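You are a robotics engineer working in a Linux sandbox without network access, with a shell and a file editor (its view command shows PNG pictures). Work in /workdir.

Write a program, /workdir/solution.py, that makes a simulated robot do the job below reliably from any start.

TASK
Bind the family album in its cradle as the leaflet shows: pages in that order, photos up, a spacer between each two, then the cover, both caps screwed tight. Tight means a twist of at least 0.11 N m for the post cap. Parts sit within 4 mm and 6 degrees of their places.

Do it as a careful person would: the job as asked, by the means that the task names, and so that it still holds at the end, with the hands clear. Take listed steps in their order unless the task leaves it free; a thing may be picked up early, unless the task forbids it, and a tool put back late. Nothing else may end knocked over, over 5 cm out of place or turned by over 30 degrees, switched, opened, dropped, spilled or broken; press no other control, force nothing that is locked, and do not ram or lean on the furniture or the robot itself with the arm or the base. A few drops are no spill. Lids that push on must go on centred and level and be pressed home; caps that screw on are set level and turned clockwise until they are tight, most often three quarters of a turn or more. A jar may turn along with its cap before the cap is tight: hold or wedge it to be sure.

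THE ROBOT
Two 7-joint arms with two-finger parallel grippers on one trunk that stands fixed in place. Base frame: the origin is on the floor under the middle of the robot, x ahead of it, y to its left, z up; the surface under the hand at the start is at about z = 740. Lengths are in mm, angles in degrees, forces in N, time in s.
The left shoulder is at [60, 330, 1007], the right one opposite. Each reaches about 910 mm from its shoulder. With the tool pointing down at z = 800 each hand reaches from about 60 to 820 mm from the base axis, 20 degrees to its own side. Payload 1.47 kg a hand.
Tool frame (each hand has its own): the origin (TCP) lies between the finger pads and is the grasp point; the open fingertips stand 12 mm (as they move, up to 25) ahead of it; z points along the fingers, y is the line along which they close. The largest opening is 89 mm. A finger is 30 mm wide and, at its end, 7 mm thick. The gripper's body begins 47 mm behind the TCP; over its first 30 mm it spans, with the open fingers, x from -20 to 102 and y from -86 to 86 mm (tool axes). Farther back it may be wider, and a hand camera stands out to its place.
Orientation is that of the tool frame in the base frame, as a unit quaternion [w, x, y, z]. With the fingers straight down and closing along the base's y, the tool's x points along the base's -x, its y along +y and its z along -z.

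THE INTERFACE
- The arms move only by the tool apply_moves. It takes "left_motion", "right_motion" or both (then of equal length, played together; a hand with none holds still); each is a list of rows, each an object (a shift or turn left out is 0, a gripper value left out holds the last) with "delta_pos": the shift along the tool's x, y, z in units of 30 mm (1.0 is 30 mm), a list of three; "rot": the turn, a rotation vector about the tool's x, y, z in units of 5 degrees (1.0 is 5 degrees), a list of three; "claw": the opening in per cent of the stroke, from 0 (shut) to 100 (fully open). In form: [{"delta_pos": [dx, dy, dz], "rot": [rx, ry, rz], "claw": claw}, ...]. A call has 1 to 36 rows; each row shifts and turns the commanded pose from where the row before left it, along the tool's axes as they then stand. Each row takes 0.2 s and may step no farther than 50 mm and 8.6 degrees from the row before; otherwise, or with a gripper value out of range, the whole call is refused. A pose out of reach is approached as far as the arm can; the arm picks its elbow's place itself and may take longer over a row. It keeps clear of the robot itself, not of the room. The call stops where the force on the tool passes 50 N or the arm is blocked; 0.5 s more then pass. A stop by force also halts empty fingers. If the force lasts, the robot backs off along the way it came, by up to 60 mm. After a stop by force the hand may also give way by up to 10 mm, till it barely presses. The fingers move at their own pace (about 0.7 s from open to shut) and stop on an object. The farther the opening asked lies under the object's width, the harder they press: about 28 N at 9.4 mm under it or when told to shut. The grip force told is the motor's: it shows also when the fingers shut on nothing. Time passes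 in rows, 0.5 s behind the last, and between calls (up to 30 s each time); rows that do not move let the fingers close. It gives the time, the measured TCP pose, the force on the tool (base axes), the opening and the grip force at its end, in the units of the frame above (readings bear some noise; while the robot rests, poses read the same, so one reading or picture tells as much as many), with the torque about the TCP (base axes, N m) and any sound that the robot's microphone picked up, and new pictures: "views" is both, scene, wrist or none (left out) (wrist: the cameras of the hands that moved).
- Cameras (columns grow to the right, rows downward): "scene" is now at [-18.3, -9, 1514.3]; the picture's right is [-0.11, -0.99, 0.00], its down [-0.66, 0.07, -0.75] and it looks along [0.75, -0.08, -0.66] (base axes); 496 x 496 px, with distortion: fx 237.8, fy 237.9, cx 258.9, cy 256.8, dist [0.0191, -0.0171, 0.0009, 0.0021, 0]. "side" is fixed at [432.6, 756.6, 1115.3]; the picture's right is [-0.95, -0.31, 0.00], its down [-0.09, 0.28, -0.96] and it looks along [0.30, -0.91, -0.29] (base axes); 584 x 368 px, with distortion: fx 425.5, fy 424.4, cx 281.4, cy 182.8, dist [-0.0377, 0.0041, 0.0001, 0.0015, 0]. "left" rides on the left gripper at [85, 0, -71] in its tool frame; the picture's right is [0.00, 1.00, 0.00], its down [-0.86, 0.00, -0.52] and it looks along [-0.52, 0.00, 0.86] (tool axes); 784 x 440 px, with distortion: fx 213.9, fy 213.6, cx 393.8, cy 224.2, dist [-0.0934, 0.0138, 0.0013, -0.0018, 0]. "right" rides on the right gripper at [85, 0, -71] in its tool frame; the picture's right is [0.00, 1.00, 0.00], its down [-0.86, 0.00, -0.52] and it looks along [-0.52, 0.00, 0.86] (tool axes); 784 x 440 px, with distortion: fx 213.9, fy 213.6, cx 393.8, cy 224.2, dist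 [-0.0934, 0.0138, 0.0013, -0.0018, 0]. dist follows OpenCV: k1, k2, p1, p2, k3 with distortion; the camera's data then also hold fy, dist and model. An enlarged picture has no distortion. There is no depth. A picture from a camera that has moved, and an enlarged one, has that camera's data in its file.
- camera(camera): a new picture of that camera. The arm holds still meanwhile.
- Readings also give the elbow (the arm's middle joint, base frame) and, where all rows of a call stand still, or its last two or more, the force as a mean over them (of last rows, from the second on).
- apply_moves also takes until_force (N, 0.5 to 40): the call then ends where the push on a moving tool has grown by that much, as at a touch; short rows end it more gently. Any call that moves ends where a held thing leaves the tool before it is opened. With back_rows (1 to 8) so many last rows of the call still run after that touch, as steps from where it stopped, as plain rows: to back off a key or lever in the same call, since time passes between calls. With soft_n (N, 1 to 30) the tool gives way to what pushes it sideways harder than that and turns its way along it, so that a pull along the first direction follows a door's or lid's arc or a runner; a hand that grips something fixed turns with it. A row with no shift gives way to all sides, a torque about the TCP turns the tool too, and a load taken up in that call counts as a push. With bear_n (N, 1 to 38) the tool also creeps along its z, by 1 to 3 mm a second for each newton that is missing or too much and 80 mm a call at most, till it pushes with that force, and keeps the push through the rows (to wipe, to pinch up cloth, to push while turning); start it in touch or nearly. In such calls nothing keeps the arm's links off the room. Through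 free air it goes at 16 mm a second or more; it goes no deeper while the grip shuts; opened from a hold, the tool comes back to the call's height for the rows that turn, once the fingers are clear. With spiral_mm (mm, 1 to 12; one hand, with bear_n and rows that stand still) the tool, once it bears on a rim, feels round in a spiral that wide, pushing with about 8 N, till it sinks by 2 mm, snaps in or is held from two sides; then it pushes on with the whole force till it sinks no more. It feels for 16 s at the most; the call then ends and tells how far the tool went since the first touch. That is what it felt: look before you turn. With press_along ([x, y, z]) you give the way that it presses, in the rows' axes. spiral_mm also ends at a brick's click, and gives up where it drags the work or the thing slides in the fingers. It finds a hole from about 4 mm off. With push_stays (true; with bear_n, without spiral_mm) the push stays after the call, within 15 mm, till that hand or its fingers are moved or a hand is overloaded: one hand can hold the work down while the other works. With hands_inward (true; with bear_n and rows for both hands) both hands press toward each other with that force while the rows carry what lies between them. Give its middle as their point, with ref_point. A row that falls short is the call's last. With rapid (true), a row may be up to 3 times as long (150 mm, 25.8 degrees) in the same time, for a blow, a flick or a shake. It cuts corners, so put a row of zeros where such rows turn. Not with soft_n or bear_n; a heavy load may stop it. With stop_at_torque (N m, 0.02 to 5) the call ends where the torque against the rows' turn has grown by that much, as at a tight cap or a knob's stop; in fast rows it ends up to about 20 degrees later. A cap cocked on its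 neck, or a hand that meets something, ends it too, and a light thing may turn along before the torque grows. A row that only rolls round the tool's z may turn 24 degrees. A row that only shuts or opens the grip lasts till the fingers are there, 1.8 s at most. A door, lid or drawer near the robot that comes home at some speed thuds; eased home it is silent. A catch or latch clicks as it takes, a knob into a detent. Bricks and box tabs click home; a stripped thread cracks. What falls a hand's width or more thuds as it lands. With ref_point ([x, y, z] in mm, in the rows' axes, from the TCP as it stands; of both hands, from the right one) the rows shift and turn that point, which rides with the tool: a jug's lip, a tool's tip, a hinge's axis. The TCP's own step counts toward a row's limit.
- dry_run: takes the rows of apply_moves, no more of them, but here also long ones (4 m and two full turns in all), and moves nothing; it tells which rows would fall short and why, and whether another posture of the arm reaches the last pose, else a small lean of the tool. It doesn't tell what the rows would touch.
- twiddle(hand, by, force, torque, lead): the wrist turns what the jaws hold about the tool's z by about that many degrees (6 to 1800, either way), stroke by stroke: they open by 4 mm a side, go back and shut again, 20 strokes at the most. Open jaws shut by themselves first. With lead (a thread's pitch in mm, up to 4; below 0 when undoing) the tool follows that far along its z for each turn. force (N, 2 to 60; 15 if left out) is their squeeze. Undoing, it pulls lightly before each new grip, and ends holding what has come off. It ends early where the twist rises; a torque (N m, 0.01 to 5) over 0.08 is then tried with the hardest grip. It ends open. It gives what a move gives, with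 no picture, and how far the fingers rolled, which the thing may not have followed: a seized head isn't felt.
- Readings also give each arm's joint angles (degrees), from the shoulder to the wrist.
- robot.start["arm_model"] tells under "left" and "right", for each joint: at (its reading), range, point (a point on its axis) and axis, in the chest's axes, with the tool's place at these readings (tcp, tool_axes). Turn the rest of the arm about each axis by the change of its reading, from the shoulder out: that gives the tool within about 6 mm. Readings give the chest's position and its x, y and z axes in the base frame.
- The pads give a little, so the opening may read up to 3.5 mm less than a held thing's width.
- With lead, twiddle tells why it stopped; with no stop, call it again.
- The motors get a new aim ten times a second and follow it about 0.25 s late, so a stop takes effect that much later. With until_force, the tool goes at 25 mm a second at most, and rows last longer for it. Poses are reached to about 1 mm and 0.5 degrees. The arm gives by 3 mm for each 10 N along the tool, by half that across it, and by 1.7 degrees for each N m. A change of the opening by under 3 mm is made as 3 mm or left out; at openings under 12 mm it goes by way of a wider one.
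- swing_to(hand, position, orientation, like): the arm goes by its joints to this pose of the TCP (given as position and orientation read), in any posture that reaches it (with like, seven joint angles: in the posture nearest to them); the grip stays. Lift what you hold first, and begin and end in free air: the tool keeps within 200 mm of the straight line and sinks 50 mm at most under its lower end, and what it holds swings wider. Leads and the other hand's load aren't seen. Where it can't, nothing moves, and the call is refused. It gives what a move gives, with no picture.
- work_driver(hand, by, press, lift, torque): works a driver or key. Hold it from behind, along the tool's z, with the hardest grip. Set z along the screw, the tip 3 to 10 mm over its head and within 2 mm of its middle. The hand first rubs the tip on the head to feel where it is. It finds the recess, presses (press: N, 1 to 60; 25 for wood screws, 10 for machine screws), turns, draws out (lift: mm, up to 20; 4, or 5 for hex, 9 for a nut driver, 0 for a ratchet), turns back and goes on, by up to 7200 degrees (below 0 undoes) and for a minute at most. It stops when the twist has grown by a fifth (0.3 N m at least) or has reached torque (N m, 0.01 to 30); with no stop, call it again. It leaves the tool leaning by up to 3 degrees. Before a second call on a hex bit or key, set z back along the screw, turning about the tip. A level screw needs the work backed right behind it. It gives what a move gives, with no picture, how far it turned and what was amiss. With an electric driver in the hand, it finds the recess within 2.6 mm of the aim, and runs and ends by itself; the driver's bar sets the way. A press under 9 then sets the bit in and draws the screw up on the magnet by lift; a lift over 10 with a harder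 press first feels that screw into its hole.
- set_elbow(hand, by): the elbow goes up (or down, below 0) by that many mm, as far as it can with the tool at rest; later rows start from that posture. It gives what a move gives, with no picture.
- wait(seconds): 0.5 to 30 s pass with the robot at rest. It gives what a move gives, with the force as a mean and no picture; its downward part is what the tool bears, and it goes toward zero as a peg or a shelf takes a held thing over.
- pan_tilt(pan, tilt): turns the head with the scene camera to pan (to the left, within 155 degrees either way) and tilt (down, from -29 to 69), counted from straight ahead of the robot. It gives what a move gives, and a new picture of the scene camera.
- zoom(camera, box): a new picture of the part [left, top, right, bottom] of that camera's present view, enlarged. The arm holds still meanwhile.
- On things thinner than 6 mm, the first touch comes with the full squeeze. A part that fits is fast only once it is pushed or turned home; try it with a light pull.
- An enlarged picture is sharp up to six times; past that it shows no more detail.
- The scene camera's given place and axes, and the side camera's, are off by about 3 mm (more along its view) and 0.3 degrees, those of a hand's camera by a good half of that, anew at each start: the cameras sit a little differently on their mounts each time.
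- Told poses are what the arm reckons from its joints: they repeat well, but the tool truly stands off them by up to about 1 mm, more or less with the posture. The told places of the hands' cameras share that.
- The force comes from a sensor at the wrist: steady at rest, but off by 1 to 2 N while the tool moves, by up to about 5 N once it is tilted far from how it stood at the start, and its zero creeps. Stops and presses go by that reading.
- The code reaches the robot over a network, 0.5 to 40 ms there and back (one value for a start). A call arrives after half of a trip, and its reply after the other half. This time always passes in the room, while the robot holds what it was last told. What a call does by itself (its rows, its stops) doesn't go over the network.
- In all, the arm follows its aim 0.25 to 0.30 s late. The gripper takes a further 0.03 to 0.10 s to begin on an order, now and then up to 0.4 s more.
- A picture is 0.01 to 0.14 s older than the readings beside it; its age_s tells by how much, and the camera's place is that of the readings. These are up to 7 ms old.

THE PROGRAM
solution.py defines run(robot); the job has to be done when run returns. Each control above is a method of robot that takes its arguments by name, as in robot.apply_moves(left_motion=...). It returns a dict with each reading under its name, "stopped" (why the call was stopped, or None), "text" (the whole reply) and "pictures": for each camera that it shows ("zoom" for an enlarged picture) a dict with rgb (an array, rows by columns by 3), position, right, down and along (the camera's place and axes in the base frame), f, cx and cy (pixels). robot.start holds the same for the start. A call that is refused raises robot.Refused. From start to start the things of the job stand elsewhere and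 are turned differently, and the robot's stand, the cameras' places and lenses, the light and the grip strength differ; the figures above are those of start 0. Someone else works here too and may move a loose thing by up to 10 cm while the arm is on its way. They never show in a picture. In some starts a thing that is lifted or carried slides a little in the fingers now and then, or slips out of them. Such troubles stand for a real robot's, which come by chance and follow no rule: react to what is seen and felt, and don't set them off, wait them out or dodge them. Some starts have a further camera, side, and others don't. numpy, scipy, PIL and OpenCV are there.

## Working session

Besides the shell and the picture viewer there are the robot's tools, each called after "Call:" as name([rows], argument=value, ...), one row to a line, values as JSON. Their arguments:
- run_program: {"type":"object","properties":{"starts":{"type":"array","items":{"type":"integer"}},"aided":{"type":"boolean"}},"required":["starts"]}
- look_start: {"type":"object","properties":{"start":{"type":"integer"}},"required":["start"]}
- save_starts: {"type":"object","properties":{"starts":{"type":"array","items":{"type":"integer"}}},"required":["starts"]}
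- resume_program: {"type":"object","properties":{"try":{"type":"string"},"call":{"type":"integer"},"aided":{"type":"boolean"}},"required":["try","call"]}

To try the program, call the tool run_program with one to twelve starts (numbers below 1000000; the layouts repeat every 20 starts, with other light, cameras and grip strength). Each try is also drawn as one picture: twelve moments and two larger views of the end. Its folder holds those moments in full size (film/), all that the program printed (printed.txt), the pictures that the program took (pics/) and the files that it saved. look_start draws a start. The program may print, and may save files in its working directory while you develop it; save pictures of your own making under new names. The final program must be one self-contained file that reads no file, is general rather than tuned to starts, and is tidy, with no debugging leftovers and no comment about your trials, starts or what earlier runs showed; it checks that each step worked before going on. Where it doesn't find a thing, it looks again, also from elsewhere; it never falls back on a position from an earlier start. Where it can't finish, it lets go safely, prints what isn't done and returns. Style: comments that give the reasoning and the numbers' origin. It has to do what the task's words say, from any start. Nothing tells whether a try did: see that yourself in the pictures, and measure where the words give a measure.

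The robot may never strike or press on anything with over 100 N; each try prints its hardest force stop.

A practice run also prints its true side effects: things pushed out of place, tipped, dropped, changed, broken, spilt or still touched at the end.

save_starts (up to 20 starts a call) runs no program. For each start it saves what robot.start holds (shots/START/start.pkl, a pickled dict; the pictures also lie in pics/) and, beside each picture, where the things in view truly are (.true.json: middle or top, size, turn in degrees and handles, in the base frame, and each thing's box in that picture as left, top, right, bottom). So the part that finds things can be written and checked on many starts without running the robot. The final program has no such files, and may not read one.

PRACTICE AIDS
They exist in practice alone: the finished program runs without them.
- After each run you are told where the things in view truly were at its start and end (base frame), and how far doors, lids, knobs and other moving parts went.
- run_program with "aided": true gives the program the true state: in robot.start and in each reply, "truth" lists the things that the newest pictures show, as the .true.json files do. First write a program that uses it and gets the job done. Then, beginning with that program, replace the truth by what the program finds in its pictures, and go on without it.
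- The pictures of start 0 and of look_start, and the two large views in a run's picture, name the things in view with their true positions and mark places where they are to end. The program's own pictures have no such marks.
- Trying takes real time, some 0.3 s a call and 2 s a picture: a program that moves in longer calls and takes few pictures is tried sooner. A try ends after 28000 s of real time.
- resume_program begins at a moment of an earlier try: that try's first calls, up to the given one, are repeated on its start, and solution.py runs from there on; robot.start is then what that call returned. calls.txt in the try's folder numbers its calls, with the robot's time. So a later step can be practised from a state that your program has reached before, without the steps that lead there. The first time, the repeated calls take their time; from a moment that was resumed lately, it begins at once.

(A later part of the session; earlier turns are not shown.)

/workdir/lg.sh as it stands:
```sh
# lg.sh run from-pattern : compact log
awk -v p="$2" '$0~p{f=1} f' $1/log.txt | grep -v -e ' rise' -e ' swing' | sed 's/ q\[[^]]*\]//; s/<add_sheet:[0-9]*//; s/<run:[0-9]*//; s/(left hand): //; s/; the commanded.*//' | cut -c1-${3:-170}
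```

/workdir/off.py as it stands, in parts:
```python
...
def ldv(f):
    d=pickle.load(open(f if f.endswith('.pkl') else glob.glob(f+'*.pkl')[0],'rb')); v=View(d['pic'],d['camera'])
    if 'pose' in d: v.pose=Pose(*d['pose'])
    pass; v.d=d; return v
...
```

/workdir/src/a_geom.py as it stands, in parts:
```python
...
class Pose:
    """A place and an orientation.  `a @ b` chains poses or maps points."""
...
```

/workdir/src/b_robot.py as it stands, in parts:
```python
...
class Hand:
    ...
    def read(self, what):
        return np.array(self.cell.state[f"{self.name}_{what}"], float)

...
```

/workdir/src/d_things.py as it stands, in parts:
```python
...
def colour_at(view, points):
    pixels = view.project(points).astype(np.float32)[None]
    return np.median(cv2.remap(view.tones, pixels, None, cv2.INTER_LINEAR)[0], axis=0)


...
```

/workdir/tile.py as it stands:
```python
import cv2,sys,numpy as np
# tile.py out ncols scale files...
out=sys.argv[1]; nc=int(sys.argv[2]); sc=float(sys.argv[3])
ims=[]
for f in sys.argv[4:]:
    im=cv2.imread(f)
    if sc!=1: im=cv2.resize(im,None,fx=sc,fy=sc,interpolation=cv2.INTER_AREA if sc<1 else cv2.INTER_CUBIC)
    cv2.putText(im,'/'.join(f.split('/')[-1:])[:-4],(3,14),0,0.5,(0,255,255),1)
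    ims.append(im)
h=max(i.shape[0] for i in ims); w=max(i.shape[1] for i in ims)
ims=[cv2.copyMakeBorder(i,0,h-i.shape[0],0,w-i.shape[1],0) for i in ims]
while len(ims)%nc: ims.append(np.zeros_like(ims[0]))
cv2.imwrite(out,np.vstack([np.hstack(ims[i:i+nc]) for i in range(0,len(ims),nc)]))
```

View /workdir/v/a.png

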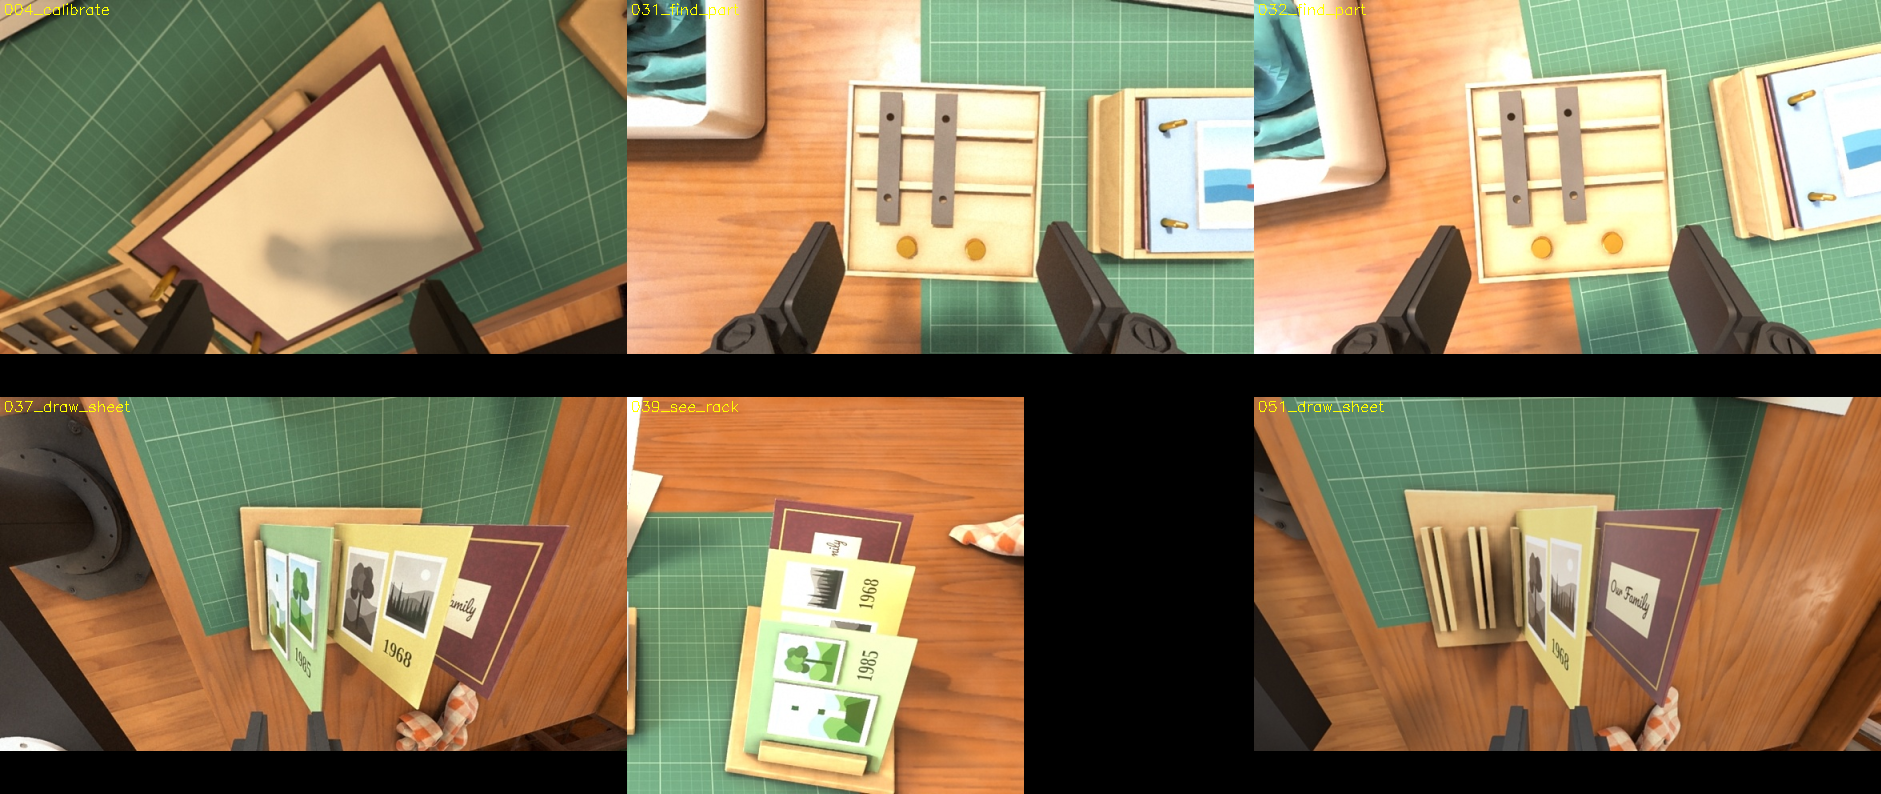

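```bash
cd /workdir; cat > t11.py <<'E'
exec(open('off.py').read()); exec(open('src/e_holds.py').read())
import re,os
def mat(v):
    t=cv2.GaussianBlur(v.tones,(0,0),1.5).reshape(-1,3)
    m=(t[:,1]<-0.08)&(t[:,1]>-0.8)&(t[:,2]>-0.1)&(t[:,2]<0.5)
    return np.median(t[m],0),m.mean()
def logp(d,pat):
    for l in open(d+'/log.txt'):
        m=re.match(r'\s+#(\d+) '+pat+r'.*?p\[([^\]]*)\] r\[([^\]]*)\]',l)
        if m: yield int(m.group(1)),Pose([float(x) for x in m.group(2).split()],Rotation.from_rotvec([float(x) for x in m.group(3).split()],degrees=True).as_matrix()),l
for d in sorted(glob.glob('runs/029*')+glob.glob('runs/032*')+glob.glob('runs/025_start[246]')):
    print(d)
    L=list(logp(d,'locate: calibrate'))
    for n,p,l in L[:1]+L[3:4]:
        v=ldv('%s/%03d'%(d,n)); m,sh=mat(v)
        c=colour_at(v,p@[[x,y,0] for x in(-50,0,50) for y in (-60,0,60)])
        print('  ',v.camera[0],'mat',m,'paper',c,'diff',c-m)
    for n,p,l in list(logp(d,'(?:see_spacer|find_spacer|locate: find_spacer)'))[:1]:
        v=ldv('%s/%03d'%(d,n)); m,sh=mat(v)
        c=colour_at(v,p@[[x,y,0] for x in(-55,-20,0,20,55) for y in (-5,5)])
        print('   L mat',m,'strip',c,'diff',c-m)
E
python t11.py
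```

```text
runs/025_start2
   l mat [ 4.69 -0.29  0.27] paper [5.48 0.07 0.19] diff [ 0.79  0.36 -0.08]
   r mat [ 4.59 -0.31  0.23] paper [5.4  0.04 0.15] diff [ 0.8   0.35 -0.09]
runs/025_start4
   l mat [ 4.78 -0.3   0.24] paper [5.55 0.02 0.13] diff [ 0.76  0.32 -0.1 ]
   r mat [ 4.8  -0.3   0.23] paper [5.57 0.   0.11] diff [ 0.76  0.3  -0.12]
runs/025_start6
   l mat [ 4.62 -0.26  0.24] paper [5.4  0.1  0.19] diff [ 0.78  0.37 -0.06]
   r mat [ 4.69 -0.27  0.24] paper [5.55 0.   0.16] diff [ 0.86  0.27 -0.08]
runs/029_start0
   l mat [ 4.66 -0.36  0.2 ] paper [5.41 0.01 0.13] diff [ 0.75  0.37 -0.07]
   r mat [ 4.67 -0.32  0.26] paper [5.47 0.05 0.17] diff [ 0.8   0.37 -0.09]
   L mat [ 4.87 -0.36  0.18] strip [4.9  0.07 0.07] diff [ 0.03  0.43 -0.11]
runs/029_start1
   l mat [ 4.72 -0.32  0.21] paper [5.48 0.03 0.13] diff [ 0.75  0.36 -0.08]
   r mat [ 4.75 -0.31  0.19] paper [5.5  0.05 0.13] diff [ 0.75  0.36 -0.07]
   L mat [ 4.89 -0.31  0.18] strip [4.91 0.12 0.09] diff [ 0.02  0.42 -0.1 ]
runs/029_start3
   l mat [ 4.78 -0.25  0.28] paper [5.54 0.01 0.17] diff [ 0.76  0.25 -0.11]
   r mat [ 4.71 -0.26  0.28] paper [5.5  0.02 0.17] diff [ 0.79  0.28 -0.11]
runs/029_start5
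   l mat [ 4.75 -0.38  0.21] paper [ 5.51 -0.01  0.13] diff [ 0.76  0.37 -0.08]
   r mat [ 4.62 -0.28  0.26] paper [5.5  0.05 0.17] diff [ 0.88  0.34 -0.1 ]
   L mat [ 4.88 -0.39  0.19] strip [4.88 0.05 0.08] diff [ 0.    0.44 -0.11]
runs/029_start7
   l mat [ 4.73 -0.31  0.2 ] paper [5.52 0.03 0.12] diff [ 0.79  0.34 -0.08]
   r mat [ 4.75 -0.3   0.2 ] paper [5.53 0.03 0.11] diff [ 0.78  0.33 -0.09]
   L mat [ 4.76 -0.33  0.19] strip [4.79 0.1  0.07] diff [ 0.03  0.43 -0.12]
runs/029_start8
   l mat [ 4.75 -0.35  0.21] paper [5.52 0.03 0.13] diff [ 0.77  0.38 -0.09]
   r mat [ 4.81 -0.4   0.17] paper [ 5.56 -0.01  0.1 ] diff [ 0.75  0.39 -0.07]
   L mat [ 4.94 -0.34  0.2 ] strip [4.97 0.08 0.1 ] diff [ 0.03  0.42 -0.11]
runs/032_start10
   l mat [ 4.76 -0.29  0.23] paper [5.51 0.06 0.15] diff [ 0.75  0.35 -0.09]
   r mat [ 4.79 -0.3   0.22] paper [5.53 0.04 0.13] diff [ 0.74  0.34 -0.08]
   L mat [ 4.9  -0.29  0.22] strip [4.89 0.15 0.11] diff [-0.01  0.44 -0.11]
runs/032_start11
   l mat [ 4.68 -0.33  0.27] paper [5.46 0.02 0.18] diff [ 0.78  0.35 -0.09]
   r mat [ 4.68 -0.34  0.23] paper [5.44 0.   0.13] diff [ 0.75  0.34 -0.1 ]
   L mat [ 4.99 -0.32  0.24] strip [4.98 0.1  0.14] diff [-0.01  0.42 -0.09]
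runs/032_start12
   l mat [ 4.67 -0.3   0.25] paper [5.47 0.06 0.17] diff [ 0.8   0.35 -0.08]
   r mat [ 4.71 -0.32  0.24] paper [5.48 0.04 0.15] diff [ 0.77  0.36 -0.09]
   L mat [ 5.   -0.29  0.22] strip [5.01 0.13 0.12] diff [ 0.01  0.42 -0.1 ]
runs/032_start13
   l mat [ 4.77 -0.29  0.21] paper [5.55 0.01 0.14] diff [ 0.78  0.29 -0.07]
   r mat [ 4.63 -0.31  0.21] paper [5.41 0.05 0.15] diff [ 0.78  0.36 -0.06]
   L mat [ 4.96 -0.29  0.19] strip [4.95 0.13 0.09] diff [-0.01  0.43 -0.1 ]
runs/032_start14
   l mat [ 4.87 -0.29  0.26] paper [5.58 0.   0.07] diff [ 0.71  0.29 -0.19]
   r mat [ 4.96 -0.28  0.28] paper [5.6 0.  0. ] diff [ 0.64  0.28 -0.28]
   L mat [ 4.96 -0.3   0.24] strip [4.96 0.14 0.13] diff [ 0.    0.44 -0.11]
runs/032_start15
   l mat [ 4.8  -0.27  0.26] paper [5.55 0.   0.14] diff [ 0.75  0.27 -0.12]
   r mat [ 4.84 -0.28  0.26] paper [5.56 0.   0.14] diff [ 0.72  0.28 -0.13]
   L mat [ 4.8  -0.28  0.25] strip [4.82 0.16 0.13] diff [ 0.01  0.44 -0.12]
runs/032_start16
   l mat [ 4.59 -0.28  0.29] paper [5.35 0.13 0.26] diff [ 0.76  0.4  -0.03]
   l mat [ 4.55 -0.28  0.29] paper [5.31 0.13 0.25] diff [ 0.76  0.41 -0.04]
runs/032_start17
   l mat [ 4.83 -0.32  0.24] paper [5.54 0.   0.11] diff [ 0.72  0.32 -0.13]
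   r mat [ 4.82 -0.32  0.23] paper [ 5.53 -0.01  0.1 ] diff [ 0.71  0.31 -0.13]
   L mat [ 5.01 -0.3   0.23] strip [5.03 0.12 0.12] diff [ 0.03  0.42 -0.11]
runs/032_start18
   l mat [ 4.85 -0.3   0.23] paper [5.57 0.   0.08] diff [ 0.72  0.3  -0.16]
   r mat [ 4.64 -0.31  0.22] paper [5.42 0.04 0.14] diff [ 0.78  0.35 -0.08]
   L mat [ 4.88 -0.31  0.22] strip [4.92 0.13 0.1 ] diff [ 0.04  0.44 -0.12]
runs/032_start19
   l mat [ 4.75 -0.3   0.24] paper [5.52 0.04 0.14] diff [ 0.77  0.34 -0.11]
   r mat [ 4.84 -0.23  0.3 ] paper [5.54 0.   0.17] diff [ 0.7   0.23 -0.14]
   L mat [ 5.07 -0.3   0.22] strip [5.09 0.12 0.12] diff [ 0.02  0.43 -0.1 ]
runs/032_start3
   l mat [ 4.78 -0.25  0.28] paper [5.54 0.01 0.17] diff [ 0.75  0.26 -0.12]
   r mat [ 4.71 -0.26  0.28] paper [5.5  0.02 0.17] diff [ 0.79  0.28 -0.12]
   L mat [ 4.91 -0.25  0.27] strip [4.91 0.19 0.16] diff [ 0.01  0.44 -0.12]
runs/032_start9
   l mat [ 4.7  -0.3   0.25] paper [5.51 0.05 0.17] diff [ 0.81  0.35 -0.08]
   r mat [ 4.57 -0.31  0.24] paper [5.38 0.06 0.15] diff [ 0.81  0.36 -0.09]
   L mat [ 4.93 -0.3   0.22] strip [4.96 0.12 0.13] diff [ 0.03  0.42 -0.09]
```

```bash
cd /workdir; cat > stats.py <<'E'
import sys,re,glob,collections
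D=collections.defaultdict(list)
for pat in sys.argv[1:]:
  for d in sorted(glob.glob(pat)):
    L=[l for l in open(d+'/log.txt') if l.lstrip().startswith('#')]
    for i,l in enumerate(L):
        m=re.match(r'\s+#(\d+) (locate: \w+|\w+): ?(?:\[)?([\d.]+),? ([\d.]+)',l) or re.match(r'\s+#(\d+) (locate: \w+) ([\d.]+) ([\d.]+)',l)
        if m and m.group(2) not in('tighten','set_cap','see_rack'):
            D[m.group(2)].append((float(m.group(3)),float(m.group(4)),d.split('/')[-1].replace('_start','/')+'#'+m.group(1)))
for k,v in D.items():
    s=sorted(v); t=sorted(v,key=lambda x:x[1]); n=len(v)
    seen=set(); lo=[]
    for x in s:
        key=x[2].split('#')[0]
        if key not in seen: seen.add(key); lo.append('%.2f/%.2f %s'%x)
    print('%-24s n%d med %.2f | %s || share %s'%(k,n,s[n//2][0],'; '.join(lo[:5]),'; '.join('%.2f %s'%(x[1],x[2]) for x in t[:3])))
E
python stats.py 'runs/029*' 'runs/032*'; grep -h 'see_spacer' runs/029*/log.txt runs/032_start{9,10,11,12,13,14,15,18,3}/log.txt | awk '{print $3}' | sort | tr '\n' ' '
```

```text
see_leaflet              n25 med 0.87 | 0.72/1.00 032/16#10; 0.84/1.00 029/0#2; 0.85/1.00 032/10#2; 0.86/1.00 032/13#2; 0.87/0.96 029/8#2 || share 0.82 029/7#2; 0.89 032/16#2; 0.93 029/5#2
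locate: see_album        n107 med 0.77 | 0.42/0.92 032/19#58; 0.47/1.00 029/8#69; 0.56/0.94 032/9#69; 0.57/0.96 032/11#79; 0.63/1.00 032/16#11 || share 0.92 029/8#66; 0.92 032/12#77; 0.92 032/14#64
locate: calibrate        n110 med 0.85 | 0.27/1.00 032/16#12; 0.63/1.00 032/3#8; 0.64/1.00 029/3#9; 0.66/1.00 032/15#5; 0.67/1.00 029/0#9 || share 0.94 029/7#9; 0.94 032/11#9; 0.94 032/19#5
draw_sheet               n88 med 0.72 | 0.46/0.97 032/9#60; 0.59/0.94 032/18#49; 0.59/0.97 032/14#52; 0.59/1.00 032/10#53; 0.60/0.56 029/0#60 || share 0.56 029/0#60; 0.56 032/9#51; 0.75 029/0#63
locate: pass_sheet       n74 med 0.67 | 0.40/0.92 029/5#61; 0.45/0.96 032/14#59; 0.48/1.00 032/9#61; 0.50/0.96 029/0#53; 0.51/0.92 032/13#59 || share 0.81 032/19#13; 0.85 029/7#13; 0.88 029/0#59
find_posts               n138 med 0.72 | 0.40/0.84 032/14#60; 0.43/0.84 032/9#62; 0.43/0.95 032/13#60; 0.45/0.82 032/11#61; 0.45/1.00 032/12#59 || share 0.82 032/11#61; 0.84 032/13#68; 0.84 032/13#95
locate: see_holes        n167 med 0.81 | 0.24/0.66 032/11#29; 0.47/0.93 032/13#16; 0.52/0.96 029/5#64; 0.52/0.96 032/9#64; 0.53/0.95 029/8#41 || share 0.66 032/11#29; 0.93 032/13#16; 0.95 029/0#43
locate: check_stack      n124 med 0.74 | 0.31/0.62 029/3#24; 0.60/0.98 032/11#64; 0.60/1.00 029/5#41; 0.62/0.96 029/8#44; 0.62/1.00 032/13#25 || share 0.43 029/3#23; 0.45 029/3#21; 0.45 029/3#22
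see_spacer               n110 med 0.52 | 0.24/0.68 032/19#73; 0.31/0.64 032/17#44; 0.52/1.00 032/14#33; 0.54/1.00 032/3#31; 0.54/1.00 032/9#45 || share 0.55 032/19#59; 0.55 032/19#73; 0.59 032/19#69
locate: find_part        n82 med 0.69 | 0.47/0.62 032/17#48; 0.56/0.53 029/1#31; 0.57/0.59 029/0#71; 0.57/0.69 032/19#19; 0.58/0.56 029/8#32 || share 0.53 029/1#19; 0.53 029/1#31; 0.53 032/13#32
locate: take_spacer      n62 med 0.67 | 0.02/0.39 032/17#36; 0.04/0.19 032/19#37; 0.61/0.99 032/9#46; 0.63/1.00 029/8#20; 0.65/1.00 032/13#33 || share 0.19 032/19#37; 0.23 032/19#71; 0.24 032/19#75
locate: see_held_spacer  n103 med 0.62 | 0.46/0.96 029/8#23; 0.46/0.97 029/1#34; 0.48/0.95 029/0#38; 0.48/0.99 032/15#23; 0.49/0.97 032/11#50 || share 0.88 032/9#35; 0.89 032/14#23; 0.90 032/9#22
locate: square_up        n54 med 0.76 | 0.46/1.00 029/8#65; 0.47/1.00 029/1#67; 0.68/1.00 029/7#65; 0.68/1.00 032/11#65; 0.69/1.00 032/13#64 || share 1.00 029/0#69; 1.00 029/0#70; 1.00 029/0#81
see_cap                  n81 med 0.20 | 0.13/0.47 032/13#88; 0.14/0.53 029/7#69; 0.15/0.41 032/11#80; 0.16/0.53 032/18#69; 0.85/1.00 032/10#74 || share 0.41 032/11#80; 0.44 032/13#88; 0.44 032/13#92
locate: see_cap_face     n33 med 0.87 | 0.09/0.28 029/7#67; 0.83/0.91 032/10#69; 0.84/0.78 029/0#77; 0.84/0.84 032/9#71; 0.84/0.88 032/18#79 || share 0.28 029/7#67; 0.78 029/0#77; 0.78 032/18#87
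locate: see_held_cap     n69 med 0.92 | 0.72/1.00 032/10#73; 0.85/0.84 029/0#74; 0.87/0.84 032/13#72; 0.87/1.00 029/7#79; 0.87/1.00 032/11#84 || share 0.84 029/0#74; 0.84 032/13#72; 0.88 029/0#75
lay_sheet                n28 med 0.08 | 0.00/0.00 029/3#16; 0.01/0.01 029/7#16; 0.01/0.01 032/10#16; 0.01/0.01 032/13#17; 0.01/0.05 029/5#58 || share 0.00 029/3#16; 0.00 032/12#30; 0.00 032/12#55
calibrate                n5 med 561.11 | 558.89/109.94 032/3#6; 560.21/109.88 032/11#6; 561.13/110.21 029/3#9; 659.48/111.73 029/7#9 || share 109.88 032/11#6; 109.94 032/3#6; 110.14 032/3#9
0.52 0.54 0.54 0.57 0.57 0.57 0.58 0.60 0.60 0.61 0.61 0.61 0.64 0.64 0.64 0.65 0.65 0.65 0.66 0.66 0.66 0.67 0.67 0.68 0.68 0.68 0.70 0.70 0.70 0.70 0.70 0.70 0.71 0.72 0.72 0.72 0.73 0.73 0.73 0.74 0.74 
```

```bash
cd /workdir; R=runs/032_start; echo S11; sh lg.sh ${R}11 'take_cap' 220 | grep -v -e tighten -e 'grip' | sed -n '14,60p'; echo S18;  sh lg.sh ${R}18 'take_cap' 220 | head -42
```

```text
S11
   #71 locate: see_held_cap 0.91 1.00 p[549.65 210.48 852.19] r[ -0.2  -0.3 -13.7] moved p[-0.   -0.77  0.83] r[0. 0. 0.]
317 t452 l set_cap:1308<add_cap:1335 p[607.9, 195.8, 852.4] F[-1.2, 0.3, -0.4] T[-0.06, -0.19, -0.01] w19.9 g28   
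318 t453 l set_cap:1310<add_cap:1335 p[608.0, 195.8, 843.8] F[-0.7, -0.2, -0.5] T[0.02, -0.12, -0.01] w19.9 g28   
319 t455 l set_cap:1311<add_cap:1335 p[607.6, 195.8, 837.2] F[-0.6, 0.2, -0.1] T[-0.01, -0.08, -0.01] w19.9 g28  stopped in row 5 the force on the tool changed by as much as was asked
   #72 locate: see_held_cap 0.94 1.00 p[600.34 197.6  822.49] r[ -0.2  -0.1 -13.7] moved p[-0.    0.54  0.09] r[0. 0. 0.]
   #72 set_cap: 0 3.51 [-0.13  0.42  7.49]
379 t587 l add_cap:1338<<lambda>:1377 p[607.4, 200.7, 875.5] F[-1.1, 0.0, -0.9] T[-0.01, -0.16, -0.02] w28.1 g0   
381 t589 l find_part:1129<take_cap:1267 p[495.7, 379.4, 910.5] F[-1.0, 0.3, -0.6] T[-0.07, -0.19, -0.06] w88.9 g0   
   #73 see_cap: 0.87 1.00 [451.47 433.57 756.  ]
   #73 locate: find_part 0.61 0.62 p[534.54 386.6  755.  ] r[ 0.   0.  -3.3] moved p[1.4  2.72 0.  ] r[ 0.   0.  -1.6]
383 t593 l take_cap:1278<add_cap:1334 p[440.1, 424.9, 812.7] F[-0.7, 0.2, -0.2] T[-0.04, -0.11, 0.0] w33.5 g0   
   #74 locate: see_cap_face 0.90 0.97 p[451.35 431.79 756.  ] r[0. 0. 0.] moved p[-0.12 -1.78  0.  ] r[0. 0. 0.]
385 t594 l pick:1148<take_cap:1281 p[449.3, 424.4, 786.6] F[-0.4, 0.3, -0.3] T[-0.04, -0.05, -0.01] w33.5 g0   
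386 t595 l pick:1149<take_cap:1281 p[449.3, 424.1, 772.5] F[-0.3, 0.3, -0.2] T[-0.04, -0.05, -0.01] w33.5 g0   
   #74 pick: 7.54
387 t600 l pick:1155<take_cap:1281 p[449.2, 424.0, 772.6] F[-0.5, 0.2, -0.2] T[0.03, -0.05, -0.03] w24.2 g28   
   #74 attempt: TROUBLE the near cap it is not in the left hand
388 t601 l clear:757<attempt:743 p[449.2, 424.0, 772.6] F[-0.3, 0.4, -0.4] T[-0.06, -0.05, -0.02] w32.4 g0   
389 t603 l clear:758<attempt:743 p[449.5, 424.5, 842.1] F[-0.7, 0.0, -0.5] T[-0.02, -0.1, -0.02] w32.4 g0   
393 t613 r view_album:860<find_part:1122 p[532.5, 116.9, 925.2] F[0.5, 0.3, -0.6] T[-0.01, 0.02, 0.03] w88.5 g0   
   #75 locate: see_album 0.63 0.94 p[558.22 122.26 808.  ] r[ -0.   -0.  -90.6] moved p[-3.4  -2.83  0.  ] r[ 0.   0.  -1.1]
398 t620 l find_part:1129<take_cap:1267 p[523.6, 162.1, 963.9] F[-1.1, 0.8, 0.2] T[-0.14, -0.15, -0.07] w88.5 g0   
   #76 see_cap: 0.22 0.94 [601.5  196.48 819.  ]
   #76 see_cap: 0.22 0.56 [353.53 -16.07 751.  ]
   #76 see_cap: 0.16 0.59 [526.79 204.35 819.  ]
   #76 see_cap: 0.16 0.81 [541.32 288.34 756.  ]
401 t623 l find_part:1129<take_cap:1267 p[498.4, 382.9, 910.5] F[-1.3, 0.7, -0.5] T[-0.13, -0.22, -0.09] w88.5 g0   
   #77 see_cap: 0.87 1.00 [453.42 433.28 756.  ]
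   #77 locate: find_part 0.63 0.81 p[538.25 383.42 755.  ] r[ 0.   0.  -2.3] moved p[ 3.89 -2.96  0.  ] r[0.  0.  0.9]
403 t626 l take_cap:1278<add_cap:1334 p[442.7, 425.8, 811.3] F[-0.3, -0.1, -0.1] T[0.01, -0.03, -0.01] w34.3 g0   
   #78 locate: see_cap_face 0.86 1.00 p[453.32 431.27 756.  ] r[0. 0. 0.] moved p[-0.1  -2.01  0.  ] r[0. 0. 0.]
405 t627 l pick:1148<take_cap:1281 p[453.4, 424.5, 785.9] F[-0.6, 0.0, -0.2] T[0.0, -0.09, -0.02] w34.3 g0   
406 t628 l pick:1149<take_cap:1281 p[453.2, 424.3, 772.3] F[-0.6, 0.2, -0.1] T[-0.03, -0.09, -0.01] w34.3 g0   
   #78 pick: 7.72
407 t634 l pick:1155<take_cap:1281 p[452.7, 424.3, 772.3] F[-0.9, -0.2, -0.2] T[0.05, -0.13, -0.04] w24.2 g28   
   #78 attempt: TROUBLE the near cap it is not in the left hand
408 t635 l clear:757<attempt:743 p[452.7, 424.3, 772.3] F[-0.6, -0.1, -0.1] T[0.02, -0.1, -0.01] w32.4 g0   
409 t636 l clear:758<attempt:743 p[452.5, 424.2, 841.5] F[-0.6, 0.1, -0.6] T[-0.01, -0.08, -0.01] w32.4 g0   
413 t646 r view_album:860<find_part:1122 p[533.3, 119.1, 934.0] F[0.3, 0.3, -0.5] T[-0.02, 0.02, 0.03] w88.5 g0   
   #79 locate: see_album 0.57 0.96 p[558.18 122.16 808.  ] r[ -0.   -0.  -90.6] moved p[ 0.09 -0.03  0.  ] r[0.  0.  0.1]
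418 t653 l find_part:1129<take_cap:1267 p[523.8, 162.2, 963.1] F[-1.4, 0.9, -0.9] T[-0.15, -0.24, -0.06] w88.5 g0   
   #80 see_cap: 0.23 0.97 [601.6  197.06 819.  ]
   #80 see_cap: 0.21 0.53 [356.43 -14.72 751.  ]
   #80 see_cap: 0.15 0.69 [529.56 203.57 819.  ]
   #80 see_cap: 0.15 0.41 [356.25 191.14 751.  ]
421 t656 l find_part:1129<take_cap:1267 p[501.9, 379.0, 909.7] F[-1.1, 0.9, 0.0] T[-0.13, -0.17, -0.1] w88.5 g0   
   #81 see_cap: 0.85 1.00 [455.73 432.43 756.  ]
S18
306 t442 l find_part:1129<take_cap:1267 p[505.4, 327.8, 910.1] F[0.2, -0.3, -0.9] T[0.04, -0.04, 0.02] w88.8 g0   
   #66 see_cap: 0.89 1.00 [472.4  294.05 756.  ]
   #66 locate: find_part 0.77 0.75 p[543.02 328.28 755.  ] r[ 0.  0. -2.] moved p[0.82 0.28 0.  ] r[0.  0.  0.2]
308 t444 l take_cap:1278<add_cap:1334 p[469.9, 294.8, 811.7] F[0.5, -0.2, -0.2] T[0.01, 0.05, 0.01] w33.6 g0   
   #67 locate: see_cap_face 0.86 0.88 p[472.49 293.89 756.  ] r[0. 0. 0.] moved p[ 0.09 -0.16  0.  ] r[0. 0. 0.]
310 t445 l pick:1148<take_cap:1281 p[480.2, 293.4, 786.2] F[0.3, 0.1, 0.0] T[-0.01, 0.04, -0.01] w33.6 g0   
311 t446 l pick:1149<take_cap:1281 p[479.6, 293.1, 772.1] F[0.1, 0.2, -0.1] T[-0.03, 0.01, -0.01] w33.6 g0   
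   #67 pick: 7.96
312 t447 l pick:1155<take_cap:1281 p[479.5, 294.2, 771.9] F[0.1, 0.2, -0.3] T[-0.03, 0.01, 0.0] w20.0 g22   
313 t448 l carry:249<pick:1158 p[479.4, 293.1, 796.7] F[0.1, -0.1, -0.2] T[0.01, 0.01, 0.0] w20.0 g22   
315 t450 l carry:249<pick:1160 p[479.8, 293.5, 875.4] F[0.0, -0.2, 0.1] T[0.02, 0.0, 0.0] w0.0 g18   
   #67 attempt: TROUBLE the far cap it is not in the left hand
316 t451 l clear:757<attempt:743 p[479.9, 293.5, 875.4] F[0.1, 0.0, -0.1] T[0.01, 0.02, 0.0] w8.0 g0   
317 t452 l clear:758<attempt:743 p[479.4, 293.5, 945.2] F[0.3, 0.0, -0.2] T[-0.01, 0.04, 0.0] w8.0 g0   
321 t461 r view_album:860<find_part:1122 p[531.9, 70.0, 922.3] F[1.1, 0.4, 0.1] T[-0.06, 0.16, 0.03] w88.8 g0   
   #68 locate: see_album 0.84 0.94 p[559.02  71.42 808.  ] r[ -0.   -0.  -90.2] moved p[0.21 0.07 0.  ] r[ 0.  0. -0.]
326 t470 l find_part:1129<take_cap:1267 p[526.9, 115.7, 963.8] F[0.0, -0.6, -0.3] T[0.07, -0.02, 0.04] w88.8 g0   
   #69 see_cap: 0.19 0.75 [542.38 235.93 756.  ]
   #69 see_cap: 0.18 0.53 [347.32 -47.97 751.  ]
   #69 see_cap: 0.17 0.72 [578.74 235.74 756.  ]
   #69 see_cap: 0.16 0.53 [527.16 153.13 819.  ]
329 t474 l find_part:1129<take_cap:1267 p[506.5, 329.2, 910.0] F[0.3, 0.0, -0.7] T[0.02, -0.02, 0.01] w88.8 g0   
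   #70 see_cap: 0.90 1.00 [471.31 335.56 756.  ]
   #70 locate: find_part 0.79 0.81 p[542.49 327.17 755.  ] r[ 0.   0.  -1.7] moved p[-0.49 -1.14  0.  ] r[0.  0.  0.3]
331 t475 l take_cap:1278<add_cap:1334 p[469.4, 336.1, 811.9] F[0.2, -0.2, 0.0] T[0.02, 0.03, 0.0] w34.4 g0   
   #71 locate: see_cap_face 0.86 0.91 p[471.42 335.79 756.  ] r[0. 0. 0.] moved p[0.11 0.23 0.  ] r[0. 0. 0.]
333 t476 l pick:1148<take_cap:1281 p[478.5, 335.2, 786.1] F[0.2, 0.0, -0.3] T[-0.01, 0.02, -0.01] w34.4 g0   
334 t477 l pick:1149<take_cap:1281 p[478.9, 336.1, 780.6] F[-0.4, -0.2, 1.1] T[0.04, 0.0, 0.0] w34.4 g0  stopped in row 1 the force on the tool changed by as much as was asked
335 t478 l pick:1150<take_cap:1281 p[478.7, 336.1, 780.8] F[0.2, 0.1, 0.2] T[-0.01, 0.02, 0.0] w34.4 g0   
   #71 pick: -0.80
   #71 attempt: TROUBLE the far cap the fingers met something beside it
336 t479 l clear:757<attempt:743 p[478.5, 335.0, 780.8] F[0.1, 0.1, 0.0] T[-0.02, 0.02, 0.0] w42.4 g0   
337 t481 l clear:758<attempt:743 p[478.3, 335.0, 850.5] F[0.0, 0.0, -0.2] T[0.0, 0.0, -0.01] w42.4 g0   
341 t489 r view_album:860<find_part:1122 p[533.9, 70.2, 936.6] F[1.4, 0.1, 0.6] T[-0.05, 0.23, 0.06] w88.8 g0   
   #71 attempt: TROUBLE the far cap the right hand did not get to [531.  71. 933.]: 4 mm and 0 degrees short
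342 t491 r clear:757<attempt:743 p[533.1, 70.9, 935.2] F[1.1, 0.4, 0.5] T[-0.08, 0.17, 0.03] w88.8 g0   
343 t492 r clear:758<attempt:743 p[504.7, 46.9, 995.8] F[1.3, 0.3, 0.0] T[-0.04, 0.19, 0.05] w88.8 g0   
347 t500 r view_album:860<find_part:1122 p[532.1, 70.6, 943.8] F[0.8, 0.3, 0.4] T[-0.06, 0.14, 0.02] w88.8 g0   
   #72 locate: see_album 0.86 0.96 p[558.93  71.27 808.  ] r[ -0.   -0.  -90.3] moved p[ 0.15 -0.09  0.  ] r[ 0.   0.  -0.1]
352 t509 l find_part:1129<take_cap:1267 p[526.1, 115.1, 962.7] F[0.0, -0.7, -0.6] T[0.08, -0.04, 0.04] w88.8 g0   
   #73 see_cap: 0.20 0.56 [545.13 235.6  756.  ]
   #73 see_cap: 0.19 0.53 [347.6  -48.89 751.  ]
```

```bash
cd /workdir; R=runs/032_start; python tile.py v/a.png 3 0.8 ${R}11/073*.jpg ${R}11/074*.jpg ${R}11/082*.jpg ${R}18/070*.jpg ${R}18/071*.jpg ${R}13/0{68,70,82,83}*.jpg; sed -n '/#81 see_cap/,/#84/p' ${R}11/log.txt | cut -c1-200 | head -12;  sh lg.sh ${R}13 'take_cap' 220 | grep -v -e 'tighten' -e 'set_cap:1310' -e 'set_cap:1319'| head -90
```

```text
   #81 see_cap: 0.85 1.00 [455.73 432.43 756.  ]
   #81 locate: find_part 0.59 0.81 p[536.55 386.44 755.  ] r[0.  0.  0.9] moved p[-1.83  2.95  0.  ] r[0.  0.  3.2]
423 t658 l take_cap:1278<add_cap:1334 p[454.0, 431.7, 812.2] q[-33, 4, 19, 141, -2, 35, -12] F[-0.6, -0.1, -0.2] T[0.01, -0.09, -0.01] w33.5 g0   
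   #82 locate: see_cap_face 0.87 0.88 p[456.39 431.7  756.  ] r[0. 0. 0.] moved p[ 0.67 -0.72  0.  ] r[0. 0. 0.]
425 t660 l pick:1148<take_cap:1281 p[463.9, 431.6, 785.8] q[-32, 10, 18, 140, -6, 31, -9] F[-0.3, 0.0, -0.2] T[0.0, -0.04, -0.01] w33.5 g0   
426 t661 l pick:1149<take_cap:1281 p[463.7, 431.9, 772.1] q[-32, 12, 17, 140, -7, 29, -8] F[-0.5, -0.2, -0.3] T[0.03, -0.06, -0.01] w33.5 g0   
   #82 pick: 7.96
427 t662 l pick:1155<take_cap:1281 p[463.7, 431.9, 772.3] q[-32, 12, 17, 140, -7, 29, -8] F[-0.2, -0.2, 0.1] T[0.01, -0.07, -0.01] w19.5 g28   
428 t663 l carry:249<pick:1158 p[463.6, 431.5, 797.3] q[-32, 8, 18, 140, -4, 33, -10] F[-0.3, 0.3, -0.2] T[-0.05, -0.08, -0.01] w19.5 g28   
429 t664 l rise:267<pick:1159 p[463.5, 431.8, 874.8] q[-32, -3, 18, 136, 1, 46, -14] F[-0.6, 0.1, -1.1] T[-0.02, -0.11, -0.01] w19.5 g27   
430 t665 l carry:249<pick:1160 p[463.1, 431.9, 875.3] q[-32, -3, 18, 136, 1, 47, -14] F[-0.3, -0.2, -0.4] T[0.02, -0.05, -0.01] w19.5 g28   
431 t667 l carry:249<set_cap:1304 p[478.0, 211.5, 867.7] q[-16, 2, 32, 133, -1, 46, 0] F[-0.3, -0.2, -0.6] T[0.02, -0.05, -0.01] w19.5 g28   
316 t490 l find_part:1129<take_cap:1267 p[701.0, 329.8, 910.5] F[0.8, 0.6, 0.0] T[-0.05, 0.12, -0.03] w88.4 g0   
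   #66 see_cap: 0.92 1.00 [666.65 319.46 756.  ]
   #66 locate: find_part 0.63 0.66 p[744.44 325.17 755.  ] r[  0.    0.  -23.8] moved p[ 7.53 -0.5   0.  ] r[ 0.   0.  -0.1]
318 t492 l take_cap:1278<add_cap:1334 p[662.0, 321.8, 814.2] F[0.2, 0.4, 0.4] T[-0.04, 0.05, 0.02] w33.7 g0   
   #67 locate: see_cap_face 0.89 1.00 p[665.94 320.23 756.  ] r[0. 0. 0.] moved p[-0.72  0.77  0.  ] r[0. 0. 0.]
320 t493 l pick:1148<take_cap:1281 p[670.5, 318.3, 788.1] F[0.7, 1.0, 0.5] T[-0.13, 0.11, -0.01] w33.7 g0   
321 t494 l pick:1149<take_cap:1281 p[669.7, 318.6, 773.5] F[0.2, 0.4, 0.5] T[-0.04, 0.06, 0.01] w33.7 g0   
   #67 pick: 8.37
322 t495 l pick:1155<take_cap:1281 p[669.7, 318.6, 773.4] F[0.2, 0.4, 0.5] T[-0.04, 0.06, 0.01] w20.0 g27   
323 t496 l carry:249<pick:1158 p[670.1, 318.3, 798.5] F[0.1, 0.4, 0.1] T[-0.03, 0.04, 0.02] w20.0 g28   
325 t498 l carry:249<pick:1160 p[669.6, 317.8, 874.7] F[0.2, 0.4, 0.1] T[-0.04, 0.04, 0.01] w20.0 g28   
326 t500 l carry:249<set_cap:1304 p[708.3, 160.7, 867.9] F[0.3, 0.0, -0.1] T[0.01, 0.08, 0.02] w20.0 g28   
   #68 find_posts: 0.85 0.84 p[710.58 148.33 815.  ] r[ 0.   0.  -0.1]
   #69 locate: see_held_cap 0.88 1.00 p[704.07 162.37 850.99] r[  0.2   0.1 -14.8] moved p[0.   0.57 0.48] r[0. 0. 0.]
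329 t501 l set_cap:1308<add_cap:1335 p[755.1, 146.3, 855.2] F[-0.2, 0.5, 0.5] T[-0.06, 0.0, 0.02] w20.0 g28   
331 t503 l set_cap:1311<add_cap:1335 p[754.8, 146.4, 840.9] F[-0.2, 0.3, -2.2] T[0.09, -0.03, -0.01] w20.0 g28  stopped in row 4 the force on the tool changed by as much as was asked
   #70 locate: see_held_cap 0.88 1.00 p[750.55 148.04 824.3 ] r[  0.5   0.1 -14.9] moved p[ 0.   -0.14  0.31] r[0. 0. 0.]
   #70 set_cap: 0 1.70 [-0.03 -0.22  9.3 ]
335 t506 l set_cap:1311<add_cap:1335 p[753.6, 147.2, 841.2] F[-0.1, 0.2, -1.9] T[0.05, 0.05, -0.01] w20.0 g28  stopped in row 5 the force on the tool changed by as much as was asked
   #71 locate: see_held_cap 0.88 1.00 p[749.32 148.65 824.06] r[ -0.2   0.1 -14.3] moved p[ 0.    0.06 -0.53] r[0. 0. 0.]
   #71 set_cap: [-1.26  0.33  0.  ] 1.94 [-1.26  0.39  9.06]
339 t509 l set_cap:1311<add_cap:1335 p[755.8, 147.0, 844.4] F[0.2, 0.3, 0.9] T[-0.04, 0.03, 0.01] w20.0 g27  stopped in row 4 the force on the tool changed by as much as was asked
   #72 locate: see_held_cap 0.87 0.84 p[751.42 147.83 826.94] r[ -0.7   0.  -14.4] moved p[ 0.   -0.5  -0.31] r[0. 0. 0.]
   #72 set_cap: [ 1.26 -0.33  0.  ] -0.94 [ 0.84 -0.43 11.94]
343 t512 l set_cap:1311<add_cap:1335 p[754.4, 147.7, 844.0] F[-0.1, 0.1, 0.7] T[-0.04, 0.05, 0.01] w20.0 g28  stopped in row 3 the force on the tool changed by as much as was asked
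   #73 locate: see_held_cap 0.88 0.94 p[750.27 149.24 826.56] r[  0.4  -0.3 -14.9] moved p[0.   0.38 0.04] r[0. 0. 0.]
   #73 set_cap: [-0.34  1.25  0.  ] -0.56 [-0.31  0.99 11.56]
347 t514 l set_cap:1311<add_cap:1335 p[755.3, 145.6, 844.4] F[0.1, 0.5, 0.9] T[-0.04, 0.01, 0.01] w20.0 g28  stopped in row 3 the force on the tool changed by as much as was asked
   #74 locate: see_held_cap 0.89 0.88 p[750.97 146.69 827.05] r[ -0.2   0.  -14.3] moved p[ 0.   -0.25  0.07] r[0. 0. 0.]
   #74 set_cap: [ 0.34 -1.25  0.  ] -1.05 [ 0.39 -1.56 12.05]
351 t517 l set_cap:1311<add_cap:1335 p[756.4, 148.3, 844.4] F[0.3, 0.2, 0.7] T[-0.02, 0.03, 0.01] w20.0 g29  stopped in row 3 the force on the tool changed by as much as was asked
   #75 locate: see_held_cap 0.88 1.00 p[752.08 149.64 826.93] r[  0.3   0.1 -14.9] moved p[-0.    0.05 -0.14] r[0. 0. 0.]
   #75 set_cap: [0.91 0.93 0.  ] -0.93 [ 1.5   1.38 11.93]
355 t520 l set_cap:1311<add_cap:1335 p[754.0, 146.0, 844.1] F[0.5, 0.2, 1.0] T[-0.02, 0.08, 0.01] w20.0 g28  stopped in row 3 the force on the tool changed by as much as was asked
   #76 locate: see_held_cap 0.89 0.88 p[749.72 147.32 826.76] r[ -0.2   0.  -14.3] moved p[0.   0.18 0.15] r[0. 0. 0.]
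   #76 set_cap: [-0.91 -0.93  0.  ] -0.76 [-0.85 -0.94 11.76]
359 t523 l set_cap:1311<add_cap:1335 p[751.9, 147.9, 844.2] F[0.4, 0.2, 0.8] T[-0.03, 0.04, 0.02] w20.0 g28  stopped in row 3 the force on the tool changed by as much as was asked
   #77 locate: see_held_cap 0.89 0.88 p[747.63 149.24 826.99] r[ -0.2  -0.  -14.8] moved p[-0.   -0.03  0.14] r[0. 0. 0.]
   #77 set_cap: [-2.32  0.61  0.  ] -0.99 [-2.95  0.98 11.99]
363 t525 l set_cap:1311<add_cap:1335 p[757.2, 145.9, 844.4] F[0.1, 0.3, 0.7] T[-0.03, 0.04, 0.01] w20.0 g28  stopped in row 3 the force on the tool changed by as much as was asked
   #78 locate: see_held_cap 0.88 0.91 p[752.85 147.14 826.79] r[  0.3   0.1 -14.9] moved p[-0.   -0.26 -0.42] r[0. 0. 0.]
   #78 set_cap: [ 2.32 -0.61  0.  ] -0.79 [ 2.27 -1.12 11.79]
367 t528 l set_cap:1311<add_cap:1335 p[754.1, 149.9, 844.5] F[0.4, 0.3, 0.9] T[-0.03, 0.05, 0.01] w20.0 g28  stopped in row 3 the force on the tool changed by as much as was asked
   #79 locate: see_held_cap 0.87 0.94 p[749.81 151.39 826.58] r[  0.3   0.1 -14.4] moved p[-0.    0.3  -0.31] r[0. 0. 0.]
   #79 set_cap: [-0.64  2.31  0.  ] -0.58 [-0.77  3.13 11.58]
371 t531 l set_cap:1311<add_cap:1335 p[755.6, 144.2, 844.3] F[0.4, 0.3, 0.6] T[-0.03, 0.04, 0.01] w20.0 g28  stopped in row 3 the force on the tool changed by as much as was asked
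   #80 locate: see_held_cap 0.88 0.94 p[751.31 145.47 827.18] r[ -0.2   0.  -14.3] moved p[ 0.   -0.07  0.81] r[0. 0. 0.]
   #80 set_cap: [ 0.64 -2.31  0.  ] -1.18 [ 0.73 -2.79 12.18]
375 t534 l set_cap:1311<add_cap:1335 p[756.5, 148.7, 844.3] F[0.3, 0.4, 0.7] T[-0.04, 0.04, 0.01] w20.0 g28  stopped in row 3 the force on the tool changed by as much as was asked
   #81 locate: see_held_cap 0.87 0.91 p[752.11 149.47 826.96] r[ -0.1  -0.1 -14.7] moved p[ 0.   -0.58 -0.21] r[0. 0. 0.]
   #81 set_cap: [1.69 1.71 0.  ] -0.96 [ 1.54  1.21 11.96]
379 t536 l set_cap:1311<add_cap:1335 p[753.1, 145.8, 844.3] F[0.2, 0.4, 0.8] T[-0.04, 0.04, 0.01] w20.0 g28  stopped in row 3 the force on the tool changed by as much as was asked
   #82 locate: see_held_cap 0.88 0.94 p[748.92 147.23 826.73] r[ -0.1  -0.2 -14.7] moved p[ 0.    0.68 -0.22] r[0. 0. 0.]
   #82 set_cap: [-1.69 -1.71  0.  ] -0.73 [-1.66 -1.03 11.73]
   #82 attempt: TROUBLE the far cap it does not go on its post
383 t543 l put_back:256<clear:754 p[670.0, 318.2, 799.4] F[0.1, 0.5, 0.2] T[-0.06, 0.04, 0.0] w20.0 g28   
384 t545 l put_back:257<clear:754 p[669.7, 317.9, 774.1] F[0.3, 0.6, 0.8] T[-0.05, 0.04, 0.0] w20.0 g28  stopped in row 1 the force on the tool changed by as much as was asked
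385 t546 l clear:757<attempt:743 p[669.6, 318.9, 774.3] F[0.2, 0.6, 0.6] T[-0.06, 0.06, 0.0] w27.9 g0   
386 t548 l clear:758<attempt:743 p[660.8, 322.5, 843.3] F[-0.2, 0.5, 0.5] T[-0.05, 0.0, 0.01] w27.9 g0   
390 t557 r view_album:860<find_part:1122 p[681.1, 73.2, 923.1] F[-0.1, -0.3, -0.6] T[0.08, -0.03, 0.03] w88.4 g0   
   #83 locate: see_album 0.73 0.98 p[712.04  71.62 808.  ] r[  0.    0.  -89.2] moved p[-1.29  1.6   0.  ] r[0. 0. 1.]
395 t565 l find_part:1129<take_cap:1267 p[677.8, 111.4, 963.4] F[0.3, 1.2, 0.5] T[-0.13, 0.08, -0.08] w88.9 g0   
   #84 see_cap: 0.20 0.50 [501.81 -83.35 751.  ]
   #84 see_cap: 0.15 0.72 [664.6 153.6 819. ]
   #84 see_cap: 0.14 0.72 [664.93 316.24 756.  ]
   #84 see_cap: 0.14 0.66 [498.4  136.81 751.  ]
398 t568 l find_part:1129<take_cap:1267 p[708.2, 324.4, 910.5] F[0.4, 0.6, 0.4] T[-0.06, 0.09, -0.03] w88.9 g0   
   #85 see_cap: 0.91 1.00 [666.17 319.08 756.  ]
   #85 locate: find_part 0.66 0.78 p[737.52 328.18 755.  ] r[  0.    0.  -23.7] moved p[-7.55 -0.03  0.  ] r[0. 0. 0.]
400 t570 l take_cap:1278<add_cap:1334 p[661.4, 319.2, 814.6] F[0.0, 0.1, 0.8] T[0.0, 0.03, 0.02] w34.1 g0   
   #86 locate: see_cap_face 0.90 1.00 p[665.89 319.5  756.  ] r[0. 0. 0.] moved p[-0.28  0.42  0.  ] r[0. 0. 0.]
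402 t572 l pick:1148<take_cap:1281 p[669.5, 317.3, 787.8] F[-0.2, 0.5, 0.3] T[-0.06, 0.0, 0.01] w34.1 g0   
403 t573 l pick:1149<take_cap:1281 p[669.8, 317.6, 774.2] F[0.1, 0.5, 0.5] T[-0.05, 0.03, 0.01] w34.1 g0   
   #86 pick: 7.68
404 t574 l pick:1155<take_cap:1281 p[669.8, 317.7, 774.0] F[0.1, 0.5, 0.6] T[-0.05, 0.04, 0.01] w20.0 g28   
405 t576 l carry:249<pick:1158 p[669.4, 317.7, 798.7] F[-0.1, 0.5, 0.5] T[-0.06, 0.02, 0.01] w16.5 g2   
   #86 attempt: TROUBLE the far cap the left hand did not get to [670. 318. 875.]: stopped in row 1 the held thing left the tool
407 t577 l clear:757<attempt:743 p[669.3, 317.8, 807.1] F[0.2, 0.5, 0.6] T[-0.05, 0.05, 0.0] w7.9 g0   
408 t579 l clear:758<attempt:743 p[660.3, 321.7, 875.9] F[0.0, 0.7, 0.5] T[-0.08, 0.04, 0.0] w7.9 g0   
412 t587 r view_album:860<find_part:1122 p[680.4, 75.3, 932.5] F[-0.5, -0.6, -1.0] T[0.1, -0.11, 0.03] w88.4 g0   
   #87 locate: see_album 0.72 0.98 p[712.14  71.45 808.  ] r[  0.    0.  -89.2] moved p[0.18 0.1  0.  ] r[ 0.  0. -0.]
417 t595 l find_part:1129<take_cap:1267 p[676.9, 111.0, 963.4] F[0.3, 0.6, 0.2] T[-0.07, 0.07, -0.04] w88.9 g0   
   #88 see_cap: 0.20 0.53 [502.16 -82.34 751.  ]
   #88 see_cap: 0.15 0.62 [677.23 152.87 819.  ]
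   #88 see_cap: 0.14 0.44 [497.97 134.67 751.  ]
   #88 see_cap: 0.13 0.47 [502.01  32.86 751.  ]
420 t598 l find_part:1129<take_cap:1267 p[700.6, 328.6, 910.5] F[0.1, 0.9, 0.6] T[-0.08, 0.08, -0.05] w88.9 g0   
   #89 see_cap: 0.90 1.00 [665.07 317.33 756.  ]
   #89 locate: find_part 0.68 0.62 p[740.44 330.8  755.  ] r[  0.    0.  -21.4] moved p[1.62 3.57 0.  ] r[0.  0.  2.4]
422 t600 l take_cap:1278<add_cap:1334 p[660.0, 319.4, 813.8] F[0.1, 0.4, 0.5] T[-0.04, 0.05, 0.01] w33.7 g0   
```

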